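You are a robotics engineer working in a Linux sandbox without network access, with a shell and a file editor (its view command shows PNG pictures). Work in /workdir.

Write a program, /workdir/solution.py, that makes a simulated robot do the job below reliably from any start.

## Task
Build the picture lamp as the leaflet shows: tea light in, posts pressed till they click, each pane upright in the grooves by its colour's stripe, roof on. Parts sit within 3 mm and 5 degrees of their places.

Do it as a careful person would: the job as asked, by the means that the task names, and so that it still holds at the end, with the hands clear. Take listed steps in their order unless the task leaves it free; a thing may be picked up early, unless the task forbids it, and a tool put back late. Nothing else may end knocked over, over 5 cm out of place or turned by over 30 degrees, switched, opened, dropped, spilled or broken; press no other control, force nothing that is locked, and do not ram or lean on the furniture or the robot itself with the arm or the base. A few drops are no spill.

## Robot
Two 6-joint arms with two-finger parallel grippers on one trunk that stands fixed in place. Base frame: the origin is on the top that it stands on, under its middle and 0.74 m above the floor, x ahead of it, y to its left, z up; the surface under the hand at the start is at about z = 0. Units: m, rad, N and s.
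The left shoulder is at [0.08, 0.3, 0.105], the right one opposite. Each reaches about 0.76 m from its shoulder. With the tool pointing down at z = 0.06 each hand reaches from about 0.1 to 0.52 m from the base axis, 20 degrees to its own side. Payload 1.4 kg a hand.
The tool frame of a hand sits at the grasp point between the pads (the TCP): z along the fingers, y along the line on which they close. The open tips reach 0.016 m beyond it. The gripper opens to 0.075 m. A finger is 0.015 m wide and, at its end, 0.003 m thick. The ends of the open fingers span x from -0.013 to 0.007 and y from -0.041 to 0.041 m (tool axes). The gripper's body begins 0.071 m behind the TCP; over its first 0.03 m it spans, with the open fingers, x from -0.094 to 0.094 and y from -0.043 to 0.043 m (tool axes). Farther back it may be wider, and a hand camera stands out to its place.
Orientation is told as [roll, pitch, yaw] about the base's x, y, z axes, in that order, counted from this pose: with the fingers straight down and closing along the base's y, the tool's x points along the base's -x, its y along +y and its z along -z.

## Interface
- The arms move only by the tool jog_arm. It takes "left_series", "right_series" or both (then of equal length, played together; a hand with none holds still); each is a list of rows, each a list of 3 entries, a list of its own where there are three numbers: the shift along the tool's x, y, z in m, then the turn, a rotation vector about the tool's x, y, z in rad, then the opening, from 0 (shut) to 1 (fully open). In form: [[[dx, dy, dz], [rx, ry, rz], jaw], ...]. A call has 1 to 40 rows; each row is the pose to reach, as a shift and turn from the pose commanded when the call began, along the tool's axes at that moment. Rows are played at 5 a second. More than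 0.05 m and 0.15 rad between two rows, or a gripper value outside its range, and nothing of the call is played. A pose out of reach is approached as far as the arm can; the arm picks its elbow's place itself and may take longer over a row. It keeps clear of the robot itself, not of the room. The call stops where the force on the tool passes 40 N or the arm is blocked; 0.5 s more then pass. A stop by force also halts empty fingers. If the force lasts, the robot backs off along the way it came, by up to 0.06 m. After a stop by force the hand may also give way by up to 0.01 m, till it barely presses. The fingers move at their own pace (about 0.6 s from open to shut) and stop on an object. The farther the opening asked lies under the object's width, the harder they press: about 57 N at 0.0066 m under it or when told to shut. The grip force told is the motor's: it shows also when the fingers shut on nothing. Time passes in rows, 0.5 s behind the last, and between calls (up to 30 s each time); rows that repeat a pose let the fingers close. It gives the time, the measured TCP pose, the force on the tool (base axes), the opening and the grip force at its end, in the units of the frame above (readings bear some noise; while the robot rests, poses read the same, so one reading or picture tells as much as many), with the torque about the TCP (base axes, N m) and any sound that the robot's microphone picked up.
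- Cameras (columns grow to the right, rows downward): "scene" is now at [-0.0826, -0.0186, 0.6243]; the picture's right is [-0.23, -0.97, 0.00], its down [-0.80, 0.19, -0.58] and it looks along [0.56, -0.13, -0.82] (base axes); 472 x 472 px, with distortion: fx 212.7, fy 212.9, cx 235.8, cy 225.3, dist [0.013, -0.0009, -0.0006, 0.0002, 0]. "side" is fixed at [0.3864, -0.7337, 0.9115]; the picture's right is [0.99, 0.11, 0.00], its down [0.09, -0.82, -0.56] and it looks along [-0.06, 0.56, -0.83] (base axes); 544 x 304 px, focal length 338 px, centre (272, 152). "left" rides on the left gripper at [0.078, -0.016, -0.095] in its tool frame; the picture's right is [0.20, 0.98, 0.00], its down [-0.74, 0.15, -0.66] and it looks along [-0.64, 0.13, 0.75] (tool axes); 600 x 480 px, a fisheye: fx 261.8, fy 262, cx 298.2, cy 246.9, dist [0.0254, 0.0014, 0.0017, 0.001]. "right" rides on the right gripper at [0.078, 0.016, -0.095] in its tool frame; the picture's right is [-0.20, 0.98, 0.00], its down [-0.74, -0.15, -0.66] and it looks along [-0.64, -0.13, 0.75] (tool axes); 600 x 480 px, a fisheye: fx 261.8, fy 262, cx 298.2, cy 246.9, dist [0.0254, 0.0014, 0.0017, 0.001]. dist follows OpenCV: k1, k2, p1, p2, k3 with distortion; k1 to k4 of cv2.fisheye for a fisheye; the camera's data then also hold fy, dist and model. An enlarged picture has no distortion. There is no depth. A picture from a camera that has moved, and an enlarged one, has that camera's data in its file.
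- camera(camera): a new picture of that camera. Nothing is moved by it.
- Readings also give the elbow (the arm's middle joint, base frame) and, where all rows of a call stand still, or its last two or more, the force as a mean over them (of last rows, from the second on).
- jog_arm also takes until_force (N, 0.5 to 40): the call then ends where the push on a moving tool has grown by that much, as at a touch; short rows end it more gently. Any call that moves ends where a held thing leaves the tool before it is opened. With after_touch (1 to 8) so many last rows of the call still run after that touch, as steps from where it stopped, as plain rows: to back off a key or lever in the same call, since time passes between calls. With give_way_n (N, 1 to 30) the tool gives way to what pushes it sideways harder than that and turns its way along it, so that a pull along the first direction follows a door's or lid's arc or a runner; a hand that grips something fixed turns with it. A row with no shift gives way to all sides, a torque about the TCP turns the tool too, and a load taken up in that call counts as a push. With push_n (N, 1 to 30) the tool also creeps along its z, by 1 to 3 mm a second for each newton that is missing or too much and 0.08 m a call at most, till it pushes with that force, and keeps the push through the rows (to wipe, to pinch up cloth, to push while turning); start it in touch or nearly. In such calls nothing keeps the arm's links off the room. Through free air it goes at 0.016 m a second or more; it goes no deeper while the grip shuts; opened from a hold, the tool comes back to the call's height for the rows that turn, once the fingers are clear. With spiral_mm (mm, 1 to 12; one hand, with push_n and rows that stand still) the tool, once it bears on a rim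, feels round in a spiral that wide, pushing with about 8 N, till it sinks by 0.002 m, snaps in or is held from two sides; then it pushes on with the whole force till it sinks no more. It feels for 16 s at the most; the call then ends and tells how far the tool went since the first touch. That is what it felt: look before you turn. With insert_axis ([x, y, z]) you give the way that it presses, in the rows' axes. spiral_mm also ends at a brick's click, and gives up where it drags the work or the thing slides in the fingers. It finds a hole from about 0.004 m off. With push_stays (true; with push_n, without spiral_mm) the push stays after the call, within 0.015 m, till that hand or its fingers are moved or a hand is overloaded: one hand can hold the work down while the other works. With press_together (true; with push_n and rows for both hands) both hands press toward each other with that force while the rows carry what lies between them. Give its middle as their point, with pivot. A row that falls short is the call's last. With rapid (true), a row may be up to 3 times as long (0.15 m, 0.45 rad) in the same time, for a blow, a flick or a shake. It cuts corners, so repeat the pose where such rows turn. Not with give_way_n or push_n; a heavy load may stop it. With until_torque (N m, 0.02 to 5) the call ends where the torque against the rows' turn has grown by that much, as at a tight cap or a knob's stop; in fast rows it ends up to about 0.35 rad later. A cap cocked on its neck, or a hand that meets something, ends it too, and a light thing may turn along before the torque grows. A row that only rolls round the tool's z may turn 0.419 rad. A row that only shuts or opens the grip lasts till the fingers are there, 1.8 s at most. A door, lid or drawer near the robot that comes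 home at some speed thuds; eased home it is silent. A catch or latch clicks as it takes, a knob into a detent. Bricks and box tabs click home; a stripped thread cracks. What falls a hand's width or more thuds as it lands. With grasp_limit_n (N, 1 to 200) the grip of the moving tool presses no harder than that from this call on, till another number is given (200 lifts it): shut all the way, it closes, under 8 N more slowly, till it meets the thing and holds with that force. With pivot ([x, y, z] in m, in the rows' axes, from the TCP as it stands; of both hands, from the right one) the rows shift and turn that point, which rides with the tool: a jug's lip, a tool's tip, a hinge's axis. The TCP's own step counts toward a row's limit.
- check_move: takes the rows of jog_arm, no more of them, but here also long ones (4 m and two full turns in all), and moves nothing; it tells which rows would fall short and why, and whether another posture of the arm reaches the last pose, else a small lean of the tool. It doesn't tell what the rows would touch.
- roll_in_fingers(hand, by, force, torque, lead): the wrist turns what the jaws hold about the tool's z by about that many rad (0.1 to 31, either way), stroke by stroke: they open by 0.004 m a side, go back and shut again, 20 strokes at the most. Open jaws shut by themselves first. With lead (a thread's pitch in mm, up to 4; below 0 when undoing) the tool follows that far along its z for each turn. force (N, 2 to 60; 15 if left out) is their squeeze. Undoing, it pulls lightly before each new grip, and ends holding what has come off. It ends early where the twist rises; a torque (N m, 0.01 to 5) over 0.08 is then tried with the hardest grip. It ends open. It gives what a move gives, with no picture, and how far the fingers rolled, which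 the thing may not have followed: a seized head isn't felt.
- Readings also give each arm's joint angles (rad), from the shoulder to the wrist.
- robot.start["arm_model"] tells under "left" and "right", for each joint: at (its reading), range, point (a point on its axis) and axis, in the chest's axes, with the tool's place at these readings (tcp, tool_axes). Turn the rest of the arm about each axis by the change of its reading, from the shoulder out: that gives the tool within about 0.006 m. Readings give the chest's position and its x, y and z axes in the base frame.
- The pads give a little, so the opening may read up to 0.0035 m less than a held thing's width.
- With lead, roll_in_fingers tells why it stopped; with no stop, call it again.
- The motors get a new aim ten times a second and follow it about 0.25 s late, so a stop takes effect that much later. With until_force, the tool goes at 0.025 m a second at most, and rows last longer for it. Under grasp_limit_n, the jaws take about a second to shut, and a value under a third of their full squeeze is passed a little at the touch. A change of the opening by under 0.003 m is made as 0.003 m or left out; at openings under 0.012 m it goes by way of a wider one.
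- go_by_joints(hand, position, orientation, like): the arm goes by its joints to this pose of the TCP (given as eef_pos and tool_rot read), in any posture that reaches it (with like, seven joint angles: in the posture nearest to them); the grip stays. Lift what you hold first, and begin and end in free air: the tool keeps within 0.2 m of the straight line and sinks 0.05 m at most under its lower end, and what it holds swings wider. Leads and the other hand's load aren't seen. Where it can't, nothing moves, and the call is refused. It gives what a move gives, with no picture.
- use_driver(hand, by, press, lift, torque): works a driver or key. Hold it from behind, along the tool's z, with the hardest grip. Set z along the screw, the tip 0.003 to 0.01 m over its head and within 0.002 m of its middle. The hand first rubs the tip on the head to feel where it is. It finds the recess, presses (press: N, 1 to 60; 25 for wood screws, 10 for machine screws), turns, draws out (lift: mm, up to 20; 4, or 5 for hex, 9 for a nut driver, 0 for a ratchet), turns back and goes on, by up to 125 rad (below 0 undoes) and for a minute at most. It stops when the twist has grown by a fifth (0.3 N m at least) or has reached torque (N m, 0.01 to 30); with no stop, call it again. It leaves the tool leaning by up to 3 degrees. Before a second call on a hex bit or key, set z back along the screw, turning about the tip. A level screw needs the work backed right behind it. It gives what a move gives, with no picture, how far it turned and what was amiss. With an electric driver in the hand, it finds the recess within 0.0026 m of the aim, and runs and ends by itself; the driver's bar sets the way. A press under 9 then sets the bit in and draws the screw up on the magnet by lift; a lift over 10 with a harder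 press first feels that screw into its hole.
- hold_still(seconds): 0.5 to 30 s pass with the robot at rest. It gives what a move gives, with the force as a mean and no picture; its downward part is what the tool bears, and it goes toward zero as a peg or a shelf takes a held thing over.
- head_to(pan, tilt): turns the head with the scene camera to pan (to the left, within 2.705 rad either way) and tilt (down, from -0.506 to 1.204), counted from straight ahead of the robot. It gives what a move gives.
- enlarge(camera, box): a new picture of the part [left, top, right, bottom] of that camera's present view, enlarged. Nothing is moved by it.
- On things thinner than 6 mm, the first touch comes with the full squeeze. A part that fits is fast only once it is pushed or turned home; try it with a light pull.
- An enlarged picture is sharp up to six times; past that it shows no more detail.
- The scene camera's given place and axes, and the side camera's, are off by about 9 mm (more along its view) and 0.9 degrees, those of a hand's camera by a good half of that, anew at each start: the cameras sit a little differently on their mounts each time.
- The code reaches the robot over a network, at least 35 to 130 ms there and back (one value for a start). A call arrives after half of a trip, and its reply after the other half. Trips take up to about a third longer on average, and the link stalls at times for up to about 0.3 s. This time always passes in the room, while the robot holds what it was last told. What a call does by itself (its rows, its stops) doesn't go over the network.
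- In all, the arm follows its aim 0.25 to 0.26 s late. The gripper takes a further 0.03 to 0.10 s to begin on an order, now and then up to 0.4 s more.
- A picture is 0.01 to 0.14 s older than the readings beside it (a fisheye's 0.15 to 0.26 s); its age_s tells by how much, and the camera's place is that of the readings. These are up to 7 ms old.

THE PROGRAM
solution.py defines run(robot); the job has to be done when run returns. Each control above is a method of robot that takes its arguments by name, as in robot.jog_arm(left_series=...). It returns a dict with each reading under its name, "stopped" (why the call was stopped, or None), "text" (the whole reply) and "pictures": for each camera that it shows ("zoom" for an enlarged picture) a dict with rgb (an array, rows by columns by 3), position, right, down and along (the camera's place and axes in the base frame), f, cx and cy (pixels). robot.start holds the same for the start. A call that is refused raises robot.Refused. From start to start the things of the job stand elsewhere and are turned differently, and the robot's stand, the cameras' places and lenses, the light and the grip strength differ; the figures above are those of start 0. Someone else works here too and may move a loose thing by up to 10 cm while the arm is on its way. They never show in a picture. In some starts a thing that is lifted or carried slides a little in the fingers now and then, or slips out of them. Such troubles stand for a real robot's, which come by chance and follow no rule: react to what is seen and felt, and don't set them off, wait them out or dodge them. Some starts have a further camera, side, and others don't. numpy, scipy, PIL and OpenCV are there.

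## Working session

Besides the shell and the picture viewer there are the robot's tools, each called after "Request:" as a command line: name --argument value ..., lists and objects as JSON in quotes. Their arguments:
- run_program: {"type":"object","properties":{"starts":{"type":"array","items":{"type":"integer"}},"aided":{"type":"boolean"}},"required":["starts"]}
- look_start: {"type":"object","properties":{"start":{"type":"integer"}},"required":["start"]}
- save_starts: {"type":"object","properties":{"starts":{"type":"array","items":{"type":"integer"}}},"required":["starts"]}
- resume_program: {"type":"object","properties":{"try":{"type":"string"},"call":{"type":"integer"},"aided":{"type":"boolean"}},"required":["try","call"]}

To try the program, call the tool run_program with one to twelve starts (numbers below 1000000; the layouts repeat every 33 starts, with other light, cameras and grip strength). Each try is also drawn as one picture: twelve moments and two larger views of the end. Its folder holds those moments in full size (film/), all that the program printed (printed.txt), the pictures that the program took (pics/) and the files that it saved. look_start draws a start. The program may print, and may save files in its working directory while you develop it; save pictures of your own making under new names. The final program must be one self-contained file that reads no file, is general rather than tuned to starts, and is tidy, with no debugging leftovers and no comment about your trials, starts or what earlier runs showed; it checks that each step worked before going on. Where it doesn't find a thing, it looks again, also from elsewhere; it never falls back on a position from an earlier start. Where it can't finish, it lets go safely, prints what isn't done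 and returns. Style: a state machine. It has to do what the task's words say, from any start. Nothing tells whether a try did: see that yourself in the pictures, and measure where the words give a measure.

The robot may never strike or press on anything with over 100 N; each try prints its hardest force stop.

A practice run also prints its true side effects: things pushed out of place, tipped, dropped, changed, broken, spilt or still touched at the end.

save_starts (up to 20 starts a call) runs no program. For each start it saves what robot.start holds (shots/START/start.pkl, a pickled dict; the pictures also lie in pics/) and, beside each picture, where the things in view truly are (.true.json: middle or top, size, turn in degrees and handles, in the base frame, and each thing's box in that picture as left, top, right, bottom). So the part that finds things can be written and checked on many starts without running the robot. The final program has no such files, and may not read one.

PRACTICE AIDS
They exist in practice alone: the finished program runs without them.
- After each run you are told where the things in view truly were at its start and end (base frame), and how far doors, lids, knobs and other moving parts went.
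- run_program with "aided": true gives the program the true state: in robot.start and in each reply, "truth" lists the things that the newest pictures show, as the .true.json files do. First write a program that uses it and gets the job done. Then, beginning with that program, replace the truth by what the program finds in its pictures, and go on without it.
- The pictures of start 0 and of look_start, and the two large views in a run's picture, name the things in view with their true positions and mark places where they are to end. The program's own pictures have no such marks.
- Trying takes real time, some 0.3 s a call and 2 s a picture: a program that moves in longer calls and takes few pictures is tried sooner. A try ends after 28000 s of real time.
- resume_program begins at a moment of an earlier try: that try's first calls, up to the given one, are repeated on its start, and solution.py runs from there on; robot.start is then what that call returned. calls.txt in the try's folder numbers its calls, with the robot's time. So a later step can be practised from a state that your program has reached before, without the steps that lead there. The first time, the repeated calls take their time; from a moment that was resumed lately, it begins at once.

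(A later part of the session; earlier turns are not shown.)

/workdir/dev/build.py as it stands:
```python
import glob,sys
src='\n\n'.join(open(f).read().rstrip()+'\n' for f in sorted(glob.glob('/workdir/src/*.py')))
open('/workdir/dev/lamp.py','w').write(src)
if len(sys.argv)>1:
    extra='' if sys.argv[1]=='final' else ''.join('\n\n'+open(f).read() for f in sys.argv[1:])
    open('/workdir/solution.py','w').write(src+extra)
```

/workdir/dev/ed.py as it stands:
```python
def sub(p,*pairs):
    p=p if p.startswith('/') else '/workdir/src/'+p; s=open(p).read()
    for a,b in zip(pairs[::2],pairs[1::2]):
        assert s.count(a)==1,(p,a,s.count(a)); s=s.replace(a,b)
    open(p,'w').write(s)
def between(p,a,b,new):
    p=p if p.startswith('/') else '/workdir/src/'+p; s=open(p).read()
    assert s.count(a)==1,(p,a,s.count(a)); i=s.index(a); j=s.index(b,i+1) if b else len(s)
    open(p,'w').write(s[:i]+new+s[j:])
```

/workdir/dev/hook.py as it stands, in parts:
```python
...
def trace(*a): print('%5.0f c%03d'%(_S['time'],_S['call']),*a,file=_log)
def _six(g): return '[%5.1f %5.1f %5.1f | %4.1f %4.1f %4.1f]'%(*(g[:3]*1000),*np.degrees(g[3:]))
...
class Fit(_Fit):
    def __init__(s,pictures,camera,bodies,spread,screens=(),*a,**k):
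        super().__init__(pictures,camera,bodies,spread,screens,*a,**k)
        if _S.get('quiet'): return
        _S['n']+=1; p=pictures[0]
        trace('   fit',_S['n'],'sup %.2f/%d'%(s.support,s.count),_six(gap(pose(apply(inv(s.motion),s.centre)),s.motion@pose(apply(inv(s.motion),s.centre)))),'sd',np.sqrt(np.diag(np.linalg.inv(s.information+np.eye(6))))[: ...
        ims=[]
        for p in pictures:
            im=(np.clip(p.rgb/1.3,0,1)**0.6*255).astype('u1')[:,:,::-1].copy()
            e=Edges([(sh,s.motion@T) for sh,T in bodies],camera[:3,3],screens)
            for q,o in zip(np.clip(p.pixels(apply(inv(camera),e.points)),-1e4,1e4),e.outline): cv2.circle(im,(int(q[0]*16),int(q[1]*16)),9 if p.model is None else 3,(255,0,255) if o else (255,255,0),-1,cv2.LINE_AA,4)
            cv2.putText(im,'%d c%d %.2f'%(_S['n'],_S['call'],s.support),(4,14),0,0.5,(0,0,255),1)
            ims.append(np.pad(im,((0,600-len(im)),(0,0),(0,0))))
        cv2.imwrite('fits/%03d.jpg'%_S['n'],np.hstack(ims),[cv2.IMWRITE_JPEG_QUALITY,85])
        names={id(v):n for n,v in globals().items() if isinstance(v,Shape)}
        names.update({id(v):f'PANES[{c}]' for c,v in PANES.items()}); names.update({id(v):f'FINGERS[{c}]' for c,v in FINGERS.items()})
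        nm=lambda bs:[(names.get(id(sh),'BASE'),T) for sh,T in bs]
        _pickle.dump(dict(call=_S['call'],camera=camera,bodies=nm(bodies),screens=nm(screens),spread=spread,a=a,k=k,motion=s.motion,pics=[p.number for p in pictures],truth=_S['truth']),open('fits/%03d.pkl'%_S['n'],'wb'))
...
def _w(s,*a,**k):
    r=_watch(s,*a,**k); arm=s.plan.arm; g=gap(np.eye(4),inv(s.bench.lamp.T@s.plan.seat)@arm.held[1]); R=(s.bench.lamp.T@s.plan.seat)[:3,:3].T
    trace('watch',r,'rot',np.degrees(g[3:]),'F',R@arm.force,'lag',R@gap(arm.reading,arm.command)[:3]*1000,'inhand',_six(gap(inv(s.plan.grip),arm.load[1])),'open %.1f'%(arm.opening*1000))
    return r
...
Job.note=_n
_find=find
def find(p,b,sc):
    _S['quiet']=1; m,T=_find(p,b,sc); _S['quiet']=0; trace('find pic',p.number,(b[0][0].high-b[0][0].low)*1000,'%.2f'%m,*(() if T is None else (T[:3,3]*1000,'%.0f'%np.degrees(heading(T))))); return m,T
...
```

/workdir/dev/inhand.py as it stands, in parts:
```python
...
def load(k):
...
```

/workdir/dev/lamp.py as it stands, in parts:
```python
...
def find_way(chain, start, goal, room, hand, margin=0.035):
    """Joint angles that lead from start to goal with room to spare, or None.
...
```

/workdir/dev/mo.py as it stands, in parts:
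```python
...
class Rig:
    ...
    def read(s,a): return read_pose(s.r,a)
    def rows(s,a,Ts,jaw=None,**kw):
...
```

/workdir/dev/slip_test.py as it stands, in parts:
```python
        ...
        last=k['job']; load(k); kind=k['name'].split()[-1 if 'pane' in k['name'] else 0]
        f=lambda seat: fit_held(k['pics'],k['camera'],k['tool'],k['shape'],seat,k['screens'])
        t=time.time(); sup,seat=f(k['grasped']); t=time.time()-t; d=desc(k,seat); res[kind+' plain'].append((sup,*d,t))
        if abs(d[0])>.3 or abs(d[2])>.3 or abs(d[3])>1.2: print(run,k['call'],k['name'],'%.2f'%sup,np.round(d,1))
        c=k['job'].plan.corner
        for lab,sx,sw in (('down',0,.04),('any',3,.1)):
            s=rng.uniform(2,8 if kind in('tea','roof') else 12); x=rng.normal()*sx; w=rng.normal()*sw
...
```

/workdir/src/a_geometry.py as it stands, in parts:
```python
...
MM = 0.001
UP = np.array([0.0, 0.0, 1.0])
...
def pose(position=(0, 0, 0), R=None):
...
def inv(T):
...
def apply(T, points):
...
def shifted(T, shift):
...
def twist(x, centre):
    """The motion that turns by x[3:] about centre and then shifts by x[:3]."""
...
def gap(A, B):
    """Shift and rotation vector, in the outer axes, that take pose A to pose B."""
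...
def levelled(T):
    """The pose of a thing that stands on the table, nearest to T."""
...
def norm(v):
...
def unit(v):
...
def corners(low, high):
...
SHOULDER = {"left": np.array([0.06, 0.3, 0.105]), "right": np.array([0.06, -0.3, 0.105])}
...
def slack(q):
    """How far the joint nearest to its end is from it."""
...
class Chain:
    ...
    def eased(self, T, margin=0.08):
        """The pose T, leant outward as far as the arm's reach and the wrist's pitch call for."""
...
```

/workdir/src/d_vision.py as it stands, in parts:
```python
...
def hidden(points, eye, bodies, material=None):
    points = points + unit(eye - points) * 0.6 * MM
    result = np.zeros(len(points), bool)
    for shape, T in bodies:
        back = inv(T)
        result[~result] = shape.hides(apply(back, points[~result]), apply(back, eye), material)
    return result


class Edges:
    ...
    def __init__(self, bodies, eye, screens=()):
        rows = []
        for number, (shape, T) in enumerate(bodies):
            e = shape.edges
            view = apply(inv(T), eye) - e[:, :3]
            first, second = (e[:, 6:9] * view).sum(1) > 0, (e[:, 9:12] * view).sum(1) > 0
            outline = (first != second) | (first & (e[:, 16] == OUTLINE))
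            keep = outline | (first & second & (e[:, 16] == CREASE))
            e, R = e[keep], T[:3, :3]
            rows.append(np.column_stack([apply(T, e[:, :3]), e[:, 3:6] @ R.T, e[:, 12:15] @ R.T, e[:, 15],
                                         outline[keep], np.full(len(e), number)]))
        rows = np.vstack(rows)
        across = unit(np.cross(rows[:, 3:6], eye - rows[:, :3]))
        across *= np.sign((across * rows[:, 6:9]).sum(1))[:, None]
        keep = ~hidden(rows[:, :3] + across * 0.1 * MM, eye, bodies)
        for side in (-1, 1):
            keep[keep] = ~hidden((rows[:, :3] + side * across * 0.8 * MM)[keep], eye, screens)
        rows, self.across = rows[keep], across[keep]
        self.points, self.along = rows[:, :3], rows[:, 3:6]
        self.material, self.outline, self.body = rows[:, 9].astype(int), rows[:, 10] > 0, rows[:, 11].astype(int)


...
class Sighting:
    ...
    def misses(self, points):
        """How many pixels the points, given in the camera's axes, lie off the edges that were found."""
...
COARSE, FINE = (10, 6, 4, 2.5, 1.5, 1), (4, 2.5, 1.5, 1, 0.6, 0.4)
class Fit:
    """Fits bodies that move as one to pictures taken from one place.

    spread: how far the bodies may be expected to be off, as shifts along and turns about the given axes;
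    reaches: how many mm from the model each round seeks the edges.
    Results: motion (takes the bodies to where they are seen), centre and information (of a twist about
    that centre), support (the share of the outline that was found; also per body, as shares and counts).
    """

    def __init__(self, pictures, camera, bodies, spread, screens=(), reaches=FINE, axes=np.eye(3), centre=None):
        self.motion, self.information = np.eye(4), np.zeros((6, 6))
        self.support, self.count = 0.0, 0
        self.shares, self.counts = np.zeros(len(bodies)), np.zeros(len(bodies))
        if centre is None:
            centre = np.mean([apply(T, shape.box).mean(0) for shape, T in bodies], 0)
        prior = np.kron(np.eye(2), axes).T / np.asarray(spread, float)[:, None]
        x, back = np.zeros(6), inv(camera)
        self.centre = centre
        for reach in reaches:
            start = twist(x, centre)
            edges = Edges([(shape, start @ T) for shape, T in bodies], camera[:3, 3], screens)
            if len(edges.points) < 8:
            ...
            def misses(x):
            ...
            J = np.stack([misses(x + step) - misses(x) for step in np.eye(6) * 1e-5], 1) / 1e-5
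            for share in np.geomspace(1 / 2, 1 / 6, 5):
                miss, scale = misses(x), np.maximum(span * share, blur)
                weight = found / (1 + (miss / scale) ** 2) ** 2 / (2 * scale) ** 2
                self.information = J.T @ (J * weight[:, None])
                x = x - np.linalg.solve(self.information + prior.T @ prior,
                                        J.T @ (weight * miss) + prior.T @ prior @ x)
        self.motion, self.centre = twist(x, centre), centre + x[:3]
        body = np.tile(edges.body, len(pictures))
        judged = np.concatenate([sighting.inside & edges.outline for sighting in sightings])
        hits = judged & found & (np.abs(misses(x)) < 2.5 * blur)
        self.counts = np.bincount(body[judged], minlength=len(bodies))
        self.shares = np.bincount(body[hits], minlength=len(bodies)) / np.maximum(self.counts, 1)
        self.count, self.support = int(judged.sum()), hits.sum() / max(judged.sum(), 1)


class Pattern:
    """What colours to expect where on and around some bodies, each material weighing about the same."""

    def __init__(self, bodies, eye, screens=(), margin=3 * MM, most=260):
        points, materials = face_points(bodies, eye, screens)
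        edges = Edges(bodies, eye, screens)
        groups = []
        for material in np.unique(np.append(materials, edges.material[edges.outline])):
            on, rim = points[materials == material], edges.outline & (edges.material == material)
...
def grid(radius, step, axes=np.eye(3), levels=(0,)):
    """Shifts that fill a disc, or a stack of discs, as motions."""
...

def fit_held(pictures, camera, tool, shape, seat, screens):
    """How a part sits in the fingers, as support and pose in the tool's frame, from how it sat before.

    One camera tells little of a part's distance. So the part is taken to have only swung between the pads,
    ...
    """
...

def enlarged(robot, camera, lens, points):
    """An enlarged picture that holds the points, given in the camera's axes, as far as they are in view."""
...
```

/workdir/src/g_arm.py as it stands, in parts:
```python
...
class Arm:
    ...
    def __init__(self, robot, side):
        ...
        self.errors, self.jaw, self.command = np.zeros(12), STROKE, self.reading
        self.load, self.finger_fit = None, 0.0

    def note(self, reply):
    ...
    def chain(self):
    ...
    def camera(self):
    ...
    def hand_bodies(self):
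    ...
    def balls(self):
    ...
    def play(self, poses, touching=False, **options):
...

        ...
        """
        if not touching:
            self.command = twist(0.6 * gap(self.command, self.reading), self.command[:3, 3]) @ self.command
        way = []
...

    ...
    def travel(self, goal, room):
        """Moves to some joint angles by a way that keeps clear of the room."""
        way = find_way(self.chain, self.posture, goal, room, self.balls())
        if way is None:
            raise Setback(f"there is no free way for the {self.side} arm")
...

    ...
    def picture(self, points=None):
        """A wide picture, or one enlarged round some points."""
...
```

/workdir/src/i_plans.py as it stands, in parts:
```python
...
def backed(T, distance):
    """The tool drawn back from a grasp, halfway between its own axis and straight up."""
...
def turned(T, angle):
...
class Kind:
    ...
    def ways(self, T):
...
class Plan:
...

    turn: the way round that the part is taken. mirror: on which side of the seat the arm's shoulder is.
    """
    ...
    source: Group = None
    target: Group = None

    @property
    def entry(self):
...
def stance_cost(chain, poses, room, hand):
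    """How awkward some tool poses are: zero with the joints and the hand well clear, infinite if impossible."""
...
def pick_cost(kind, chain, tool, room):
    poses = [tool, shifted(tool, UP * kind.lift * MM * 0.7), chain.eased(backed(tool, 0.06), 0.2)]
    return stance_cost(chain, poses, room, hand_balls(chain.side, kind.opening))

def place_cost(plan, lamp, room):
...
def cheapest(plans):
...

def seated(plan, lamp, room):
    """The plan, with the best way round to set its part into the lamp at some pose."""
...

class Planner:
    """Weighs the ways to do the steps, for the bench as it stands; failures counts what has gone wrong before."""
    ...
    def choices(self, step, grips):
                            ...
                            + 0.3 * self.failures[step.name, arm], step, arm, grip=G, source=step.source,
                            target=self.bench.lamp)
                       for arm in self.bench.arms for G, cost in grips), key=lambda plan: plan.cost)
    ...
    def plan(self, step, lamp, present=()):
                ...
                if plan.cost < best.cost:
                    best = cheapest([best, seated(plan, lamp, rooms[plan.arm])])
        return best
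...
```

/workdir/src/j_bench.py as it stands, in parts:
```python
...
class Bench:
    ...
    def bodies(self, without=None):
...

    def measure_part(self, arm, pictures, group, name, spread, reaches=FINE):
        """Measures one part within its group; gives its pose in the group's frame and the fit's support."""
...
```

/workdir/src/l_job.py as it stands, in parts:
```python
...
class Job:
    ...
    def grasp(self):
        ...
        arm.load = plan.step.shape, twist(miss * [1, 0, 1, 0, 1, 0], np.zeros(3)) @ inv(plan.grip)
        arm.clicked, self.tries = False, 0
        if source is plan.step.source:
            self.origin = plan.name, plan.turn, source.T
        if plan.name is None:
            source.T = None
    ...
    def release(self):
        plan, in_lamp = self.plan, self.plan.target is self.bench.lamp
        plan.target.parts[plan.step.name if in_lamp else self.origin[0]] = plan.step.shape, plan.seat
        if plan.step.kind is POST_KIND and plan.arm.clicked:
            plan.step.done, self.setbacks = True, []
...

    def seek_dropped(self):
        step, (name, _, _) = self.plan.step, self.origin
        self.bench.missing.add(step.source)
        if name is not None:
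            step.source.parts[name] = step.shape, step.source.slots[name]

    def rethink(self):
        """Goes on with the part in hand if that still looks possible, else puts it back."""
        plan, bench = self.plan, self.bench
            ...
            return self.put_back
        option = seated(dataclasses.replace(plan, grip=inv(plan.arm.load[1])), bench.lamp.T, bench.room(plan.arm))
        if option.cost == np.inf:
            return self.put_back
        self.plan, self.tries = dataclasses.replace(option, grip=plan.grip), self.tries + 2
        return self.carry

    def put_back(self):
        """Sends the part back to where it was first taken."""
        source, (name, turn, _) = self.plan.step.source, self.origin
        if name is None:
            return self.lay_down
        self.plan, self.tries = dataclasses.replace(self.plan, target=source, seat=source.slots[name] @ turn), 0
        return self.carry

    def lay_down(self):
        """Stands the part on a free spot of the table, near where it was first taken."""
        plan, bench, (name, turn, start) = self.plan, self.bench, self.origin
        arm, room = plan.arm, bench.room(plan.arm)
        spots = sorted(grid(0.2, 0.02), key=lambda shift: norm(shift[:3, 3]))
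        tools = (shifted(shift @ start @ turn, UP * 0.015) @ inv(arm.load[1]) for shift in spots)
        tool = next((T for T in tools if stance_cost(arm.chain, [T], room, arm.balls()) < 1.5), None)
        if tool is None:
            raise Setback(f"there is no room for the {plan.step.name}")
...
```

```bash
cd /workdir && cat > /tmp/e.py <<'E'
exec(open('/workdir/dev/ed.py').read())
between('d_vision.py','def fit_held(','def enlarged(','''# The ways in which a part may slip: how far sideways, how far up, and by what angles about the pads' axis.
SLIDES, SWINGS = np.arange(-24, 7, 1.5) * MM, np.linspace(-0.42, 0.42, 71)
SWUNG, SLID = ([0], [0], SWINGS), ([0], SLIDES, [0])
SLID_AND_SWUNG, ASTRAY = ([0], SLIDES, SWINGS), (np.arange(-9, 10, 3) * MM, SLIDES, SWINGS)


def fit_held(pictures, camera, tool, shape, seat, screens, touched):
    """How a part sits in the fingers, as a merit and a pose in the tool's frame, from how it sat before.

    One camera tells little of a part's distance, so the simplest account of the pictures is taken: a part
    that has touched something tends to swing between the pads, one that hangs free to slide down.
    """
    middle, hinge = tool[:3, 3], tool[:3, 1]
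    aside = unit(np.cross(hinge, (tool @ seat)[:3, 2]))
    axes = np.column_stack([aside, hinge, np.cross(aside, hinge)])

    def fitted(start, slide, swing):
        fit = Fit(pictures, camera, [(shape, start)], [1e-6, 0.001, slide + 1e-6, 0.012, swing + 1e-5, 0.012],
                  screens, (2.5, 1.5, 1, 0.6, 0.4), axes, middle)
        return fit.match * (fit.count > 40), fit.motion @ start

    def best_of(ranges, count):
        slips = np.array(list(itertools.product(*ranges)))
        motions = np.tile([twist(np.append(np.zeros(3), hinge * swing), middle) for swing in ranges[2]],
                          (len(ranges[0]) * len(ranges[1]), 1, 1))
        motions[:, :3, 3] += slips[:, :2] @ axes[:, ::2].T
        scores = np.mean([pattern.scores(picture, camera, motions) for picture in pictures], 0)
        order, fits = np.argsort(norm(slips * [2, 1, 0.1]) - scores), []
        for _ in range(count):
            fits.append(fitted(motions[order[0]] @ still, 0.002 * any(ranges[1]), 0.02 * any(ranges[2])))
            order = order[norm((slips[order] - slips[order[0]]) / [0.004, 0.004, 0.05]) > 1]
        return max(fits, key=lambda fit: fit[0])

    still = fitted(tool @ seat, 0, 0)[1]
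    merit, T = fitted(still, 0, 0.003)
    pattern, bar = Pattern([(shape, still)], camera[:3, 3], screens, 1.2 * MM, 700), merit
    for ranges, count, good, toll in ((SLID, 2, 1, 0.04 if touched else -0.01), (SWUNG, 2, 0.85, 0.03),
                                      (SLID_AND_SWUNG, 3, 0.75, 0.06), (ASTRAY, 4, 0.6, 0.1)):
        if merit < good and len(pattern.points):
            better, slipped = best_of(ranges, count)
            slid = norm(apply(slipped @ inv(still), middle) - middle) > 1.5 * MM
            if better - toll > bar and (slid or ranges is SWUNG):
                merit, T, bar = better, slipped, better - toll
    return merit, inv(tool) @ T


''')
sub('d_vision.py','''    that centre), support (the share of the outline that was found; also per body, as shares and counts).
''','''    that centre), support (the share of the outline that was found), match (the same, of all edges) and
    count (of the outline's points).
''','''        self.support, self.count = 0.0, 0
        self.shares, self.counts = np.zeros(len(bodies)), np.zeros(len(bodies))
''','''        self.support, self.match, self.count = 0.0, 0.0, 0
''')
between('d_vision.py','        body = np.tile(edges.body','class Pattern','''        inside = np.concatenate([sighting.inside for sighting in sightings])
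        outline = inside & np.tile(edges.outline, len(pictures))
        hits = found & (np.abs(misses(x)) < 2.5 * blur)
        self.count = int(outline.sum())
        self.support, self.match = hits[outline].sum() / max(self.count, 1), hits.sum() / max(inside.sum(), 1)


''')
sub('d_vision.py','''        for number, (shape, T) in enumerate(bodies):
''','''        for shape, T in bodies:
''','''e[:, 15],
                                         outline[keep], np.full(len(e), number)]))''','''e[:, 15],
                                         outline[keep]]))''','''        self.material, self.outline, self.body = rows[:, 9].astype(int), rows[:, 10] > 0, rows[:, 11].astype(int)
''','''        self.material, self.outline = rows[:, 9].astype(int), rows[:, 10] > 0
''')
between('j_bench.py','    def measure_part(',None,'''    def measure_part(self, arm, pictures, group, name, spread):
        """Measures one part within its group; gives its pose in the group's frame and the fit's support.

        The part may lean any way in its slot, so the fit starts from several leans.
        """
        shape, T = group.parts[name]
        screens = arm.hand_bodies() + group.bodies(name) + self.bodies(group)
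        results = []
        for lean in ([0, 0], [0.045, 0], [-0.045, 0], [0, 0.045], [0, -0.045]):
            start = group.T @ T @ twist(np.array([0, 0, 0, *lean, 0]), UP * 10 * MM)
            fit = Fit(pictures, arm.camera, [(shape, start)], spread, screens, FINE, start[:3, :3], start[:3, 3])
            results.append((inv(group.T) @ fit.motion @ start, fit.support - 0.04 * any(lean)))
        return max(results, key=lambda result: result[1])

    def measure_load(self, arm, pictures):
        """Measures how the part sits in the fingers, with one more picture of its top; tells whether it is seen."""
        shape, T = arm.held
        top = min(apply(T, [vertex for vertex in shape.vertices if vertex[2] > shape.high[2] - MM]),
                  key=lambda point: norm(point - arm.camera[:3, 3]))
        pictures = pictures + [arm.picture(top + corners([-0.01, -0.01, -0.022], [0.01, 0.01, 0.006]))]
        merit, seat = fit_held(pictures, arm.camera, arm.tool, *arm.load, arm.hand_bodies() + self.bodies(), arm.touched)
        if merit > 0.4:
            arm.load, arm.touched = (shape, seat), False
        return merit > 0.4
''')
sub('g_arm.py','''        self.load, self.finger_fit = None, 0.0
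''','''        self.load, self.touched, self.finger_fit = None, False, 0.0
''','''        if not touching:
''','''        self.touched |= touching
        if not touching:
''','''        way = find_way(self.chain, self.posture, goal, room, self.balls())
''','''        way = find_way(self.chain, self.posture, goal, room, self.balls()) if slack(goal) > -0.05 else None
''')
sub('l_job.py','''        arm.clicked, self.tries = False, 0
        if source is plan.step.source:
            self.origin = plan.name, plan.turn, source.T
''','''        arm.clicked, arm.touched, self.tries, self.origin = False, False, 0, source.T @ part
''','''        option = seated(dataclasses.replace(plan, grip=inv(plan.arm.load[1])), bench.lamp.T, bench.room(plan.arm))
        if option.cost == np.inf:
            return self.put_back
        self.plan, self.tries = dataclasses.replace(option, grip=plan.grip), self.tries + 2
        return self.carry
''','''        self.tries += 2
        return self.carry if self.aim_at(bench.lamp, {plan.step.name: plan.step.seat}) else self.put_back
''','''    def rethink(self):
''','''    def aim_at(self, target, seats):
        """Plans to set the part in hand into the best of some seats; tells whether any can be reached."""
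        plan, room = self.plan, self.bench.room(self.plan.arm)
        held = dataclasses.replace(plan, grip=inv(plan.arm.load[1]), target=target)
        option = cheapest(seated(dataclasses.replace(held, slot=slot), seat, target.T, room) for slot, seat in seats.items())
        if option.cost < np.inf:
            self.plan = dataclasses.replace(option, grip=plan.grip)
        return option.cost < np.inf

    def rethink(self):
''','''        plan.target.parts[plan.step.name if in_lamp else self.origin[0]] = plan.step.shape, plan.seat
''','''        plan.target.parts[plan.slot] = plan.step.shape, plan.seat
''')
between('l_job.py','    def put_back(self)','        if tool is None:','''    def put_back(self):
        """Sends the part to a free slot of its holder, or else to the table."""
        holder, self.tries = self.plan.step.source, 0
        free = {slot: seat for slot, seat in enumerate(holder.slots) if slot not in holder.parts}
        return self.carry if self.aim_at(holder, free) else self.lay_down

    def lay_down(self):
        """Stands the part on a free spot of the table, near where it was taken."""
        plan, bench = self.plan, self.bench
        arm, room = plan.arm, bench.room(plan.arm)
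        spots = sorted(grid(0.24, 0.03), key=lambda shift: norm(shift[:3, 3]))
        tools = (shifted(turned(levelled(shift @ self.origin), angle), UP * 0.015) @ inv(arm.load[1])
                 for shift in spots for angle in (0, 0.5, -0.5))
        tool = next((T for T in tools if stance_cost(arm.chain, [T], room, arm.balls()) < 1.5), None)
''')
sub('l_job.py','''        if name is None:
            plan.step.source.T = levelled''','''        if not plan.step.source.slots:
            plan.step.source.T = levelled''')
between('l_job.py','    def seek_dropped(self)','    def aim_at','''    def seek_dropped(self):
        step = self.plan.step
        self.bench.missing.add(step.source)
        if step.source.slots:
            slot = min(set(range(4)) - set(step.source.parts))
            step.source.parts[slot] = step.shape, step.source.slots[slot]

''')
between('i_plans.py','def seated(','class Planner','''def seated(plan, seat, target, room):
    """The plan, with the best way round to set its part into a seat of a target at some pose."""
    shoulder = apply(inv(target), SHOULDER[plan.arm.side])
    options = [dataclasses.replace(plan, seat=T, mirror=np.copysign(1, apply(inv(T), shoulder)[1]))
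               for T in plan.step.kind.ways(seat)]
    return cheapest(dataclasses.replace(way, cost=plan.cost + place_cost(way, target, room)) for way in options)


''')
sub('i_plans.py','seated(plan, lamp, rooms[plan.arm])','seated(plan, step.seat, lamp, rooms[plan.arm])','''                            target=self.bench.lamp)''','''                            target=self.bench.lamp, slot=step.name)''','''    target: Group = None
''','''    target: Group = None
    slot: object = None
''','''    poses = [tool, shifted(tool, UP * kind.lift * MM * 0.7), chain.eased(backed(tool, 0.06), 0.2)]
''','''    poses = [tool, shifted(tool, UP * kind.lift * MM * 0.7)] + [chain.eased(backed(tool, way), 0.2) for way in (0.03, 0.06)]
''','''    turn: the way round that the part is taken.''','''    name, slot: what the part is called in the source and in the target.
    turn: the way round that the part is taken.''')
sub('/workdir/dev/hook.py',""",np.round(s.shares,2).tolist() if len(bodies)>1 else '')""",""",'match %.2f'%s.match)""","""_find=find
""","""_fh=fit_held
def fit_held(pics,camera,tool,shape,seat,screens,touched):
    _S['quiet']=1; m,T=_fh(pics,camera,tool,shape,seat,screens,touched); _S['quiet']=0
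    Fit(pics,camera,[(shape,tool@T)],[1e-7]*6,screens,(0.4,),tool[:3,:3],tool[:3,3])
    g=gap(np.eye(4),T@inv(seat))
    if norm(g[:3:2])>.001 or abs(g[4])>.02: trace('SLIP',_six(np.append(g[:3]@seat[:3,:3],g[3:])),'%.2f'%m,'touched'*touched)
    return m,T
_find=find
""","inv(s.bench.lamp.T@s.plan.seat)@arm.held[1]); R=(s.bench.lamp.T@s.plan.seat)","inv(s.plan.target.T@s.plan.seat)@arm.held[1]); R=(s.plan.target.T@s.plan.seat)")
sub('/workdir/dev/slip_test.py',"k['screens'])\n","k['screens'],False)\n","('down',0,.04),('any',3,.1)","('down',0,0),('any',2,.05)")
E
python3 /tmp/e.py && grep -n "shares\|counts\|\.body\b" src/*.py | head; python3 dev/build.py dev/hook.py && time python3 dev/slip_test.py '030_*'
```

```text
src/d_vision.py:211:        shares = np.array([len(group[0]) for group in groups]) ** 0.5
src/d_vision.py:213:        for (points, material, sign), share in zip(groups, shares / max(shares.sum(), 1)):
src/i_plans.py:178:    """Weighs the ways to do the steps, for the bench as it stands; failures counts what has gone wrong before."""
src/l_job.py:238:        """Presses a post till it clicks. Without a click, it counts as home only if it holds against a pull."""
030_start100 342 yellow pane 0.83 [-0.1  0.3  7.6 -2.1]
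030_start130 291 red pane 0.89 [ 0.   0.1 -2.4 -0. ]
030_start132 222 post 1 0.84 [-0.   0.3 -2.2 -0. ]
030_start140 81 post 1 0.81 [0.  0.  2.8 0. ]
030_start140 506 red pane 0.80 [-0.  -0.1  5.3 -0. ]
030_start146 65 post 2 0.88 [ 0.  -0.1  1.9 -0. ]
030_start146 260 red pane 0.95 [-0.  -0.4 -2.3 -0. ]
030_start146 315 blue pane 0.79 [-0.  -0.3  1.9 -0. ]
pane any median [3.23 0.65 4.5  1.69] p90 [4.81 1.05 8.52 4.1 ] max [ 9.43  2.4  15.    5.62]
pane down median [0.   0.02 0.09 0.  ] p90 [0.01 0.08 0.8  0.  ] max [0.01 0.12 1.15 0.  ]
pane plain 22 support min/median 0.77 0.88 median [ 0.   -0.06 -0.   -0.16  0.15] mad [0.   0.29 0.   0.24]
post any median [2.13 0.23 3.02 1.31] p90 [4.73 0.49 5.7  3.33] max [6.08 0.85 7.05 4.01]
post down median [0.   0.   0.02 0.  ] p90 [0.   0.01 0.47 0.  ] max [0.01 0.02 1.8  0.  ]
post plain 24 support min/median 0.79 0.84 median [-0.   -0.02  0.   -0.    0.29] mad [0.   0.19 0.   0.19]
roof any median [0.57 0.08 0.19 0.08] p90 [1.37 0.12 0.28 0.2 ] max [1.63 0.14 0.28 0.25]
roof down median [0.   0.01 0.03 0.  ] p90 [0.01 0.03 0.08 0.  ] max [0.02 0.04 0.09 0.  ]
roof plain 4 support min/median 0.79 0.84 median [ 0.04  0.04 -0.   -0.    0.21] mad [0.06 0.13 0.   0.05]
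tea any median [1.06 0.12 1.3  2.25] p90 [1.78 0.34 4.26 7.84] max [ 2.05  0.39  5.51 10.36]
tea down median [0.   0.01 0.08 0.  ] p90 [0.   0.04 0.26 0.  ] max [0.   0.05 0.34 0.  ]
tea plain 6 support min/median 0.78 0.86 median [-0.    0.04  0.    0.15  0.18] mad [0.   0.22 0.   0.05]
real	0m44.084s
user	0m43.001s
sys	0m1.048s
```

```bash
cd /workdir && cat > /tmp/e.py <<'E'
exec(open('/workdir/dev/ed.py').read())
sub('d_vision.py','''            slid = norm(apply(slipped @ inv(still), middle) - middle) > 1.5 * MM
            if better - toll > bar and (slid or ranges is SWUNG):
''','''            sunk = (middle - apply(slipped @ inv(still), middle))[2] > 1.5 * MM
            toll = toll if sunk else max(toll, 0.04)
            if better - toll > bar:
''')
E
python3 /tmp/e.py; python3 dev/build.py dev/hook.py; (timeout 550 python3 dev/plan_all.py 0 2 8 14 23 26 31 | cut -c1-250)
```

```text
 0 T:r10/0.3 P:r20/0.1 P:r20/0.1 P:r20/0.2 P:r20/0.2 y:r30/0.1 b:r30/0.1 TURN-24(r0.1) g:r40z64/1.1 r:r30z64/0.7 R:r30/0.1 12s
 2 T:l20/1.7 P:l20/0.1 P:l20/0.1 P:l20/0.1 P:l20/0.1 r:l30/0.1 g:l30/0.1 TURN-24(l0.1) y:l30/0.2 b:l30/0.1 R:l30/0.1 8s
 8 T:r10/0.3 P:r30/0.2 P:r20/0.2 P:r20/0.2 P:r37/0.4 TURN+32(r0.2) y:l58z91/1.1 b:l45z89/2.2 TURN-8(l0.2) r:r30/0.5 g:r30/0.2 R:r50/0.7 17s
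14 T:l10/0.3 P:l30/0.1 P:l30/0.1 P:l20/0.1 P:l20/0.1 TURN-48(l0.2) r:r30/0.4 g:r30/0.0 TURN+24(r0.2) b:r30/0.1 y:r30/0.1 R:l30/0.4 12s
23 T:l10/0.3 P:l20/0.2 P:l20/0.2 P:l20/0.2 P:l20/0.2 y:l30z64/0.4 g:l30/0.2 r:l30/0.1 b:l30z64/0.4 R:l30/0.2 2s
26 T:r10/0.3 P:r37/0.4 P:l20/0.4 P:l20/0.1 P:l20/0.1 g:r30z64/0.7 r:r30/0.2 TURN+24(r0.2) b:r30/0.3 y:r30/0.2 R:l30/0.4 7s
31 T:r10/0.3 P:r20/0.1 P:r20/0.1 P:r20/0.2 P:r20/0.2 r:r20/0.5 g:r30/0.2 TURN+24(r0.2) b:r30/0.2 y:r30/0.2 R:r30/0.1 7s
```

Request:
run_program --starts '[100,132,102,105,109,111]'

```text
start 100: the program ran to its end; ended at 632 s after 592 calls; force stops 0; side effects: none; picture: runs/031_start100/film.png
truly, at the start (base frame, m): picture lamp base middle [0.358, 0.041, 0.013], turned 138.0 degrees; electric tea light middle [0.097, 0.115, 0.018], turned 156.0 degrees; red picture pane middle [0.238, -0.123, 0.054], turned -145.0 degrees; blue picture pane middle [0.192, -0.056, 0.054], turned -145.0 degrees; green picture pane middle [0.264, -0.16, 0.054], turned -145.0 degrees; yellow picture pane middle [0.216, -0.091, 0.054], turned -145.0 degrees; picture lamp roof middle [0.505, 0.203, 0.028], turned -172.0 degrees; corner post middle [0.382, 0.416, 0.06], turned -108.0 degrees; corner post middle [0.368, 0.373, 0.06], turned -108.0 degrees; corner post middle [0.354, 0.331, 0.06], turned -108.0 degrees; corner post middle [0.341, 0.288, 0.06], turned -108.0 degrees; post holder middle [0.361, 0.352, 0.015], turned -108.0 degrees; pane holder middle [0.227, -0.107, 0.012], turned -145.0 degrees; picture lamp leaflet middle [0.558, -0.173, 0.133], turned -133.0 degrees; snake plant middle [0.176, -0.595, 0.25], turned -112.0 degrees
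truly, at the end (base frame, m): picture lamp base middle [0.355, 0.04, 0.013], turned 118.0 degrees; electric tea light middle [0.355, 0.041, 0.037], turned 85.0 degrees; red picture pane middle [0.398, 0.062, 0.068], turned -62.0 degrees; blue picture pane middle [0.332, 0.082, 0.068], turned -152.0 degrees; green picture pane middle [0.313, 0.018, 0.068], turned -62.0 degrees; yellow picture pane middle [0.378, -0.002, 0.068], turned -151.0 degrees; picture lamp roof middle [0.356, 0.04, 0.138], turned -152.0 degrees; corner post middle [0.29, 0.06, 0.064], turned -152.0 degrees; corner post middle [0.375, 0.105, 0.064], turned -152.0 degrees; corner post middle [0.335, -0.025, 0.064], turned -153.0 degrees; corner post middle [0.42, 0.02, 0.064], turned -152.0 degrees; picture lamp leaflet middle [0.558, -0.173, 0.133], turned -133.0 degrees; post holder middle [0.362, 0.352, 0.015], turned -107.0 degrees
DEV c536 the roof is not where it was
The lamp is built.

start 132: the program ran to its end; ended at 595 s after 626 calls; force stops 0; side effects: none; picture: runs/031_start132/film.png
truly, at the start (base frame, m): picture lamp base middle [0.309, -0.168, 0.013], turned -65.0 degrees; electric tea light middle [0.244, -0.367, 0.018], turned 19.0 degrees; red picture pane middle [0.505, -0.401, 0.054], turned -81.0 degrees; blue picture pane middle [0.425, -0.414, 0.054], turned -81.0 degrees; green picture pane middle [0.549, -0.394, 0.054], turned -81.0 degrees; yellow picture pane middle [0.466, -0.407, 0.054], turned -81.0 degrees; picture lamp roof middle [0.277, 0.114, 0.028], turned -81.0 degrees; corner post middle [0.115, 0.044, 0.06], turned -52.0 degrees; corner post middle [0.142, 0.008, 0.06], turned -52.0 degrees; corner post middle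 [0.17, -0.027, 0.06], turned -52.0 degrees; corner post middle [0.197, -0.063, 0.06], turned -52.0 degrees; mug middle [0.22, 0.548, 0.048], turned 93.0 degrees; pane holder middle [0.486, -0.404, 0.012], turned -81.0 degrees; post holder middle [0.156, -0.01, 0.015], turned -52.0 degrees; picture lamp leaflet middle [0.64, -0.06, 0.133], turned -44.0 degrees
truly, at the end (base frame, m): picture lamp base middle [0.306, -0.168, 0.013], turned -85.0 degrees; electric tea light middle [0.305, -0.169, 0.037], turned 56.0 degrees; red picture pane middle [0.258, -0.172, 0.068], turned 95.0 degrees; blue picture pane middle [0.31, -0.216, 0.068], turned 5.0 degrees; green picture pane middle [0.354, -0.164, 0.068], turned 95.0 degrees; yellow picture pane middle [0.301, -0.12, 0.068], turned 5.0 degrees; picture lamp roof middle [0.306, -0.167, 0.138], turned -175.0 degrees; corner post middle [0.262, -0.22, 0.064], turned -175.0 degrees; corner post middle [0.254, -0.124, 0.064], turned -86.0 degrees; corner post middle [0.358, -0.212, 0.064], turned -85.0 degrees; corner post middle [0.35, -0.116, 0.064], turned -85.0 degrees
The lamp is built.

start 102: the program ran to its end; ended at 1614 s after 644 calls; force stops 0; side effects: none; picture: runs/031_start102/film.png
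truly, at the start (base frame, m): picture lamp base middle [0.424, 0.086, 0.013], turned 106.0 degrees; electric tea light middle [0.186, 0.066, 0.018], turned -37.0 degrees; red picture pane middle [0.444, -0.237, 0.054], turned -121.0 degrees; blue picture pane middle [0.374, -0.194, 0.054], turned -121.0 degrees; green picture pane middle [0.482, -0.26, 0.054], turned -121.0 degrees; yellow picture pane middle [0.41, -0.216, 0.054], turned -121.0 degrees; picture lamp roof middle [0.435, 0.322, 0.028], turned -7.0 degrees; corner post middle [0.223, 0.358, 0.06], turned -71.0 degrees; corner post middle [0.238, 0.315, 0.06], turned -71.0 degrees; corner post middle [0.253, 0.273, 0.06], turned -71.0 degrees; corner post middle [0.268, 0.23, 0.06], turned -71.0 degrees; pane holder middle [0.427, -0.226, 0.012], turned -121.0 degrees; post holder middle [0.246, 0.294, 0.015], turned -71.0 degrees; picture lamp leaflet middle [0.679, 0.146, 0.133], turned -82.0 degrees; snake plant middle [0.75, -0.493, 0.25], turned -64.0 degrees
truly, at the end (base frame, m): picture lamp base middle [0.424, 0.086, 0.013], turned 106.0 degrees; electric tea light middle [0.424, 0.086, 0.037], turned -8.0 degrees; red picture pane middle [0.444, -0.237, 0.054], turned -121.0 degrees; blue picture pane middle [0.374, -0.194, 0.054], turned -121.0 degrees; green picture pane middle [0.482, -0.26, 0.054], turned -121.0 degrees; yellow picture pane middle [0.41, -0.216, 0.054], turned -121.0 degrees; picture lamp roof middle [0.435, 0.322, 0.028], turned -7.0 degrees; corner post middle [0.365, 0.119, 0.064], turned -166.0 degrees; corner post middle [0.391, 0.027, 0.064], turned -166.0 degrees; corner post middle [0.484, 0.053, 0.064], turned -165.0 degrees; corner post middle [0.458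, 0.145, 0.064], turned -76.0 degrees
DEV c270 the base is not where it was
DEV c323 the base cannot be found
DEV c376 the base cannot be found
DEV c429 the base cannot be found
DEV c482 the base cannot be found
DEV c535 the base cannot be found
DEV c588 the base cannot be found
DEV c641 the base cannot be found
Not done: yellow pane, red pane, blue pane, green pane, roof; the base is not where it was.

start 105: the program ran to its end; ended at 602 s after 653 calls; force stops 0; side effects: none; picture: runs/031_start105/film.png
truly, at the start (base frame, m): picture lamp base middle [0.384, -0.097, 0.013], turned -75.0 degrees; electric tea light middle [0.255, -0.23, 0.018], turned -130.0 degrees; red picture pane middle [0.415, -0.308, 0.054], turned -126.0 degrees; blue picture pane middle [0.349, -0.261, 0.054], turned -126.0 degrees; green picture pane middle [0.451, -0.334, 0.054], turned -126.0 degrees; yellow picture pane middle [0.383, -0.285, 0.054], turned -126.0 degrees; picture lamp roof middle [0.436, 0.14, 0.028], turned -140.0 degrees; corner post middle [0.211, 0.21, 0.06], turned -103.0 degrees; corner post middle [0.2, 0.166, 0.06], turned -103.0 degrees; corner post middle [0.19, 0.122, 0.06], turned -103.0 degrees; corner post middle [0.18, 0.078, 0.06], turned -103.0 degrees; pane holder middle [0.399, -0.297, 0.012], turned -126.0 degrees; post holder middle [0.195, 0.144, 0.015], turned -103.0 degrees; picture lamp leaflet middle [0.644, -0.123, 0.133], turned -100.0 degrees; snake plant middle [0.635, -0.673, 0.25], turned -76.0 degrees; mug middle [0.779, 0.539, 0.048], turned 44.0 degrees
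truly, at the end (base frame, m): picture lamp base middle [0.379, -0.099, 0.013], turned -94.0 degrees; electric tea light middle [0.378, -0.099, 0.037], turned -154.0 degrees; red picture pane middle [0.331, -0.095, 0.068], turned -94.0 degrees; blue picture pane middle [0.375, -0.147, 0.068], turned 176.0 degrees; green picture pane middle [0.427, -0.103, 0.068], turned -94.0 degrees; yellow picture pane middle [0.382, -0.051, 0.068], turned 176.0 degrees; picture lamp roof middle [0.379, -0.098, 0.138], turned 176.0 degrees; corner post middle [0.327, -0.143, 0.064], turned 176.0 degrees; corner post middle [0.334, -0.047, 0.064], turned 175.0 degrees; corner post middle [0.43, -0.054, 0.064], turned 177.0 degrees; corner post middle [0.423, -0.15, 0.064], turned 176.0 degrees; pane holder middle [0.399, -0.297, 0.012], turned -126.0 degrees
The lamp is built.

start 109: the program ran to its end; ended at 573 s after 600 calls; force stops 0; side effects: none; picture: runs/031_start109/film.png
truly, at the start (base frame, m): picture lamp base middle [0.236, 0.193, 0.013], turned -31.0 degrees; electric tea light middle [0.184, 0.014, 0.018], turned 68.0 degrees; red picture pane middle [0.209, -0.174, 0.054], turned -117.0 degrees; blue picture pane middle [0.136, -0.138, 0.054], turned -117.0 degrees; green picture pane middle [0.249, -0.194, 0.054], turned -117.0 degrees; yellow picture pane middle [0.174, -0.156, 0.054], turned -117.0 degrees; picture lamp roof middle [0.593, 0.203, 0.028], turned 70.0 degrees; corner post middle [0.413, 0.476, 0.06], turned -130.0 degrees; corner post middle [0.384, 0.442, 0.06], turned -130.0 degrees; corner post middle [0.355, 0.407, 0.06], turned -130.0 degrees; corner post middle [0.326, 0.373, 0.06], turned -130.0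 degrees; pane holder middle [0.191, -0.165, 0.012], turned -117.0 degrees; post holder middle [0.37, 0.425, 0.015], turned -130.0 degrees; picture lamp leaflet middle [0.54, -0.197, 0.133], turned -133.0 degrees; snake plant middle [0.175, -0.59, 0.25], turned -112.0 degrees
truly, at the end (base frame, m): picture lamp base middle [0.227, 0.201, 0.013], turned -43.0 degrees; electric tea light middle [0.226, 0.201, 0.037], turned 105.0 degrees; red picture pane middle [0.195, 0.166, 0.068], turned -43.0 degrees; blue picture pane middle [0.262, 0.168, 0.068], turned 46.0 degrees; green picture pane middle [0.26, 0.236, 0.068], turned -44.0 degrees; yellow picture pane middle [0.192, 0.234, 0.068], turned 47.0 degrees; picture lamp roof middle [0.228, 0.201, 0.138], turned 47.0 degrees; corner post middle [0.295, 0.203, 0.064], turned 137.0 degrees; corner post middle [0.229, 0.133, 0.064], turned 137.0 degrees; corner post middle [0.225, 0.269, 0.064], turned 137.0 degrees; corner post middle [0.159, 0.199, 0.064], turned 137.0 degrees; picture lamp leaflet middle [0.54, -0.197, 0.133], turned -133.0 degrees; post holder middle [0.37, 0.425, 0.015], turned -130.0 degrees
The lamp is built.

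start 111: the program ran to its end; ended at 575 s after 582 calls; force stops 0; side effects: none; picture: runs/031_start111/film.png
truly, at the start (base frame, m): picture lamp base middle [0.341, 0.033, 0.013], turned 148.0 degrees; electric tea light middle [0.147, -0.039, 0.018], turned -37.0 degrees; red picture pane middle [0.462, -0.22, 0.054], turned -117.0 degrees; blue picture pane middle [0.39, -0.183, 0.054], turned -117.0 degrees; green picture pane middle [0.502, -0.24, 0.054], turned -117.0 degrees; yellow picture pane middle [0.427, -0.202, 0.054], turned -117.0 degrees; picture lamp roof middle [0.458, 0.303, 0.028], turned -85.0 degrees; corner post middle [0.242, 0.322, 0.06], turned -82.0 degrees; corner post middle [0.248, 0.277, 0.06], turned -82.0 degrees; corner post middle [0.254, 0.233, 0.06], turned -82.0 degrees; corner post middle [0.26, 0.188, 0.06], turned -82.0 degrees; pane holder middle [0.445, -0.211, 0.012], turned -117.0 degrees; post holder middle [0.251, 0.255, 0.015], turned -82.0 degrees; picture lamp leaflet middle [0.719, 0.128, 0.133], turned -97.0 degrees; snake plant middle [0.661, -0.556, 0.25], turned -75.0 degrees
truly, at the end (base frame, m): picture lamp base middle [0.339, 0.031, 0.013], turned 168.0 degrees; electric tea light middle [0.339, 0.03, 0.037], turned 19.0 degrees; red picture pane middle [0.349, 0.078, 0.068], turned 168.0 degrees; blue picture pane middle [0.292, 0.041, 0.068], turned -102.0 degrees; green picture pane middle [0.329, -0.016, 0.068], turned 168.0 degrees; yellow picture pane middle [0.386, 0.02, 0.068], turned -102.0 degrees; picture lamp roof middle [0.339, 0.03, 0.138], turned -102.0 degrees; corner post middle [0.376, -0.026, 0.064], turned -103.0 degrees; corner post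 middle [0.396, 0.068, 0.064], turned -104.0 degrees; corner post middle [0.282, -0.006, 0.064], turned -101.0 degrees; corner post middle [0.302, 0.088, 0.064], turned -103.0 degrees
The lamp is built.
```

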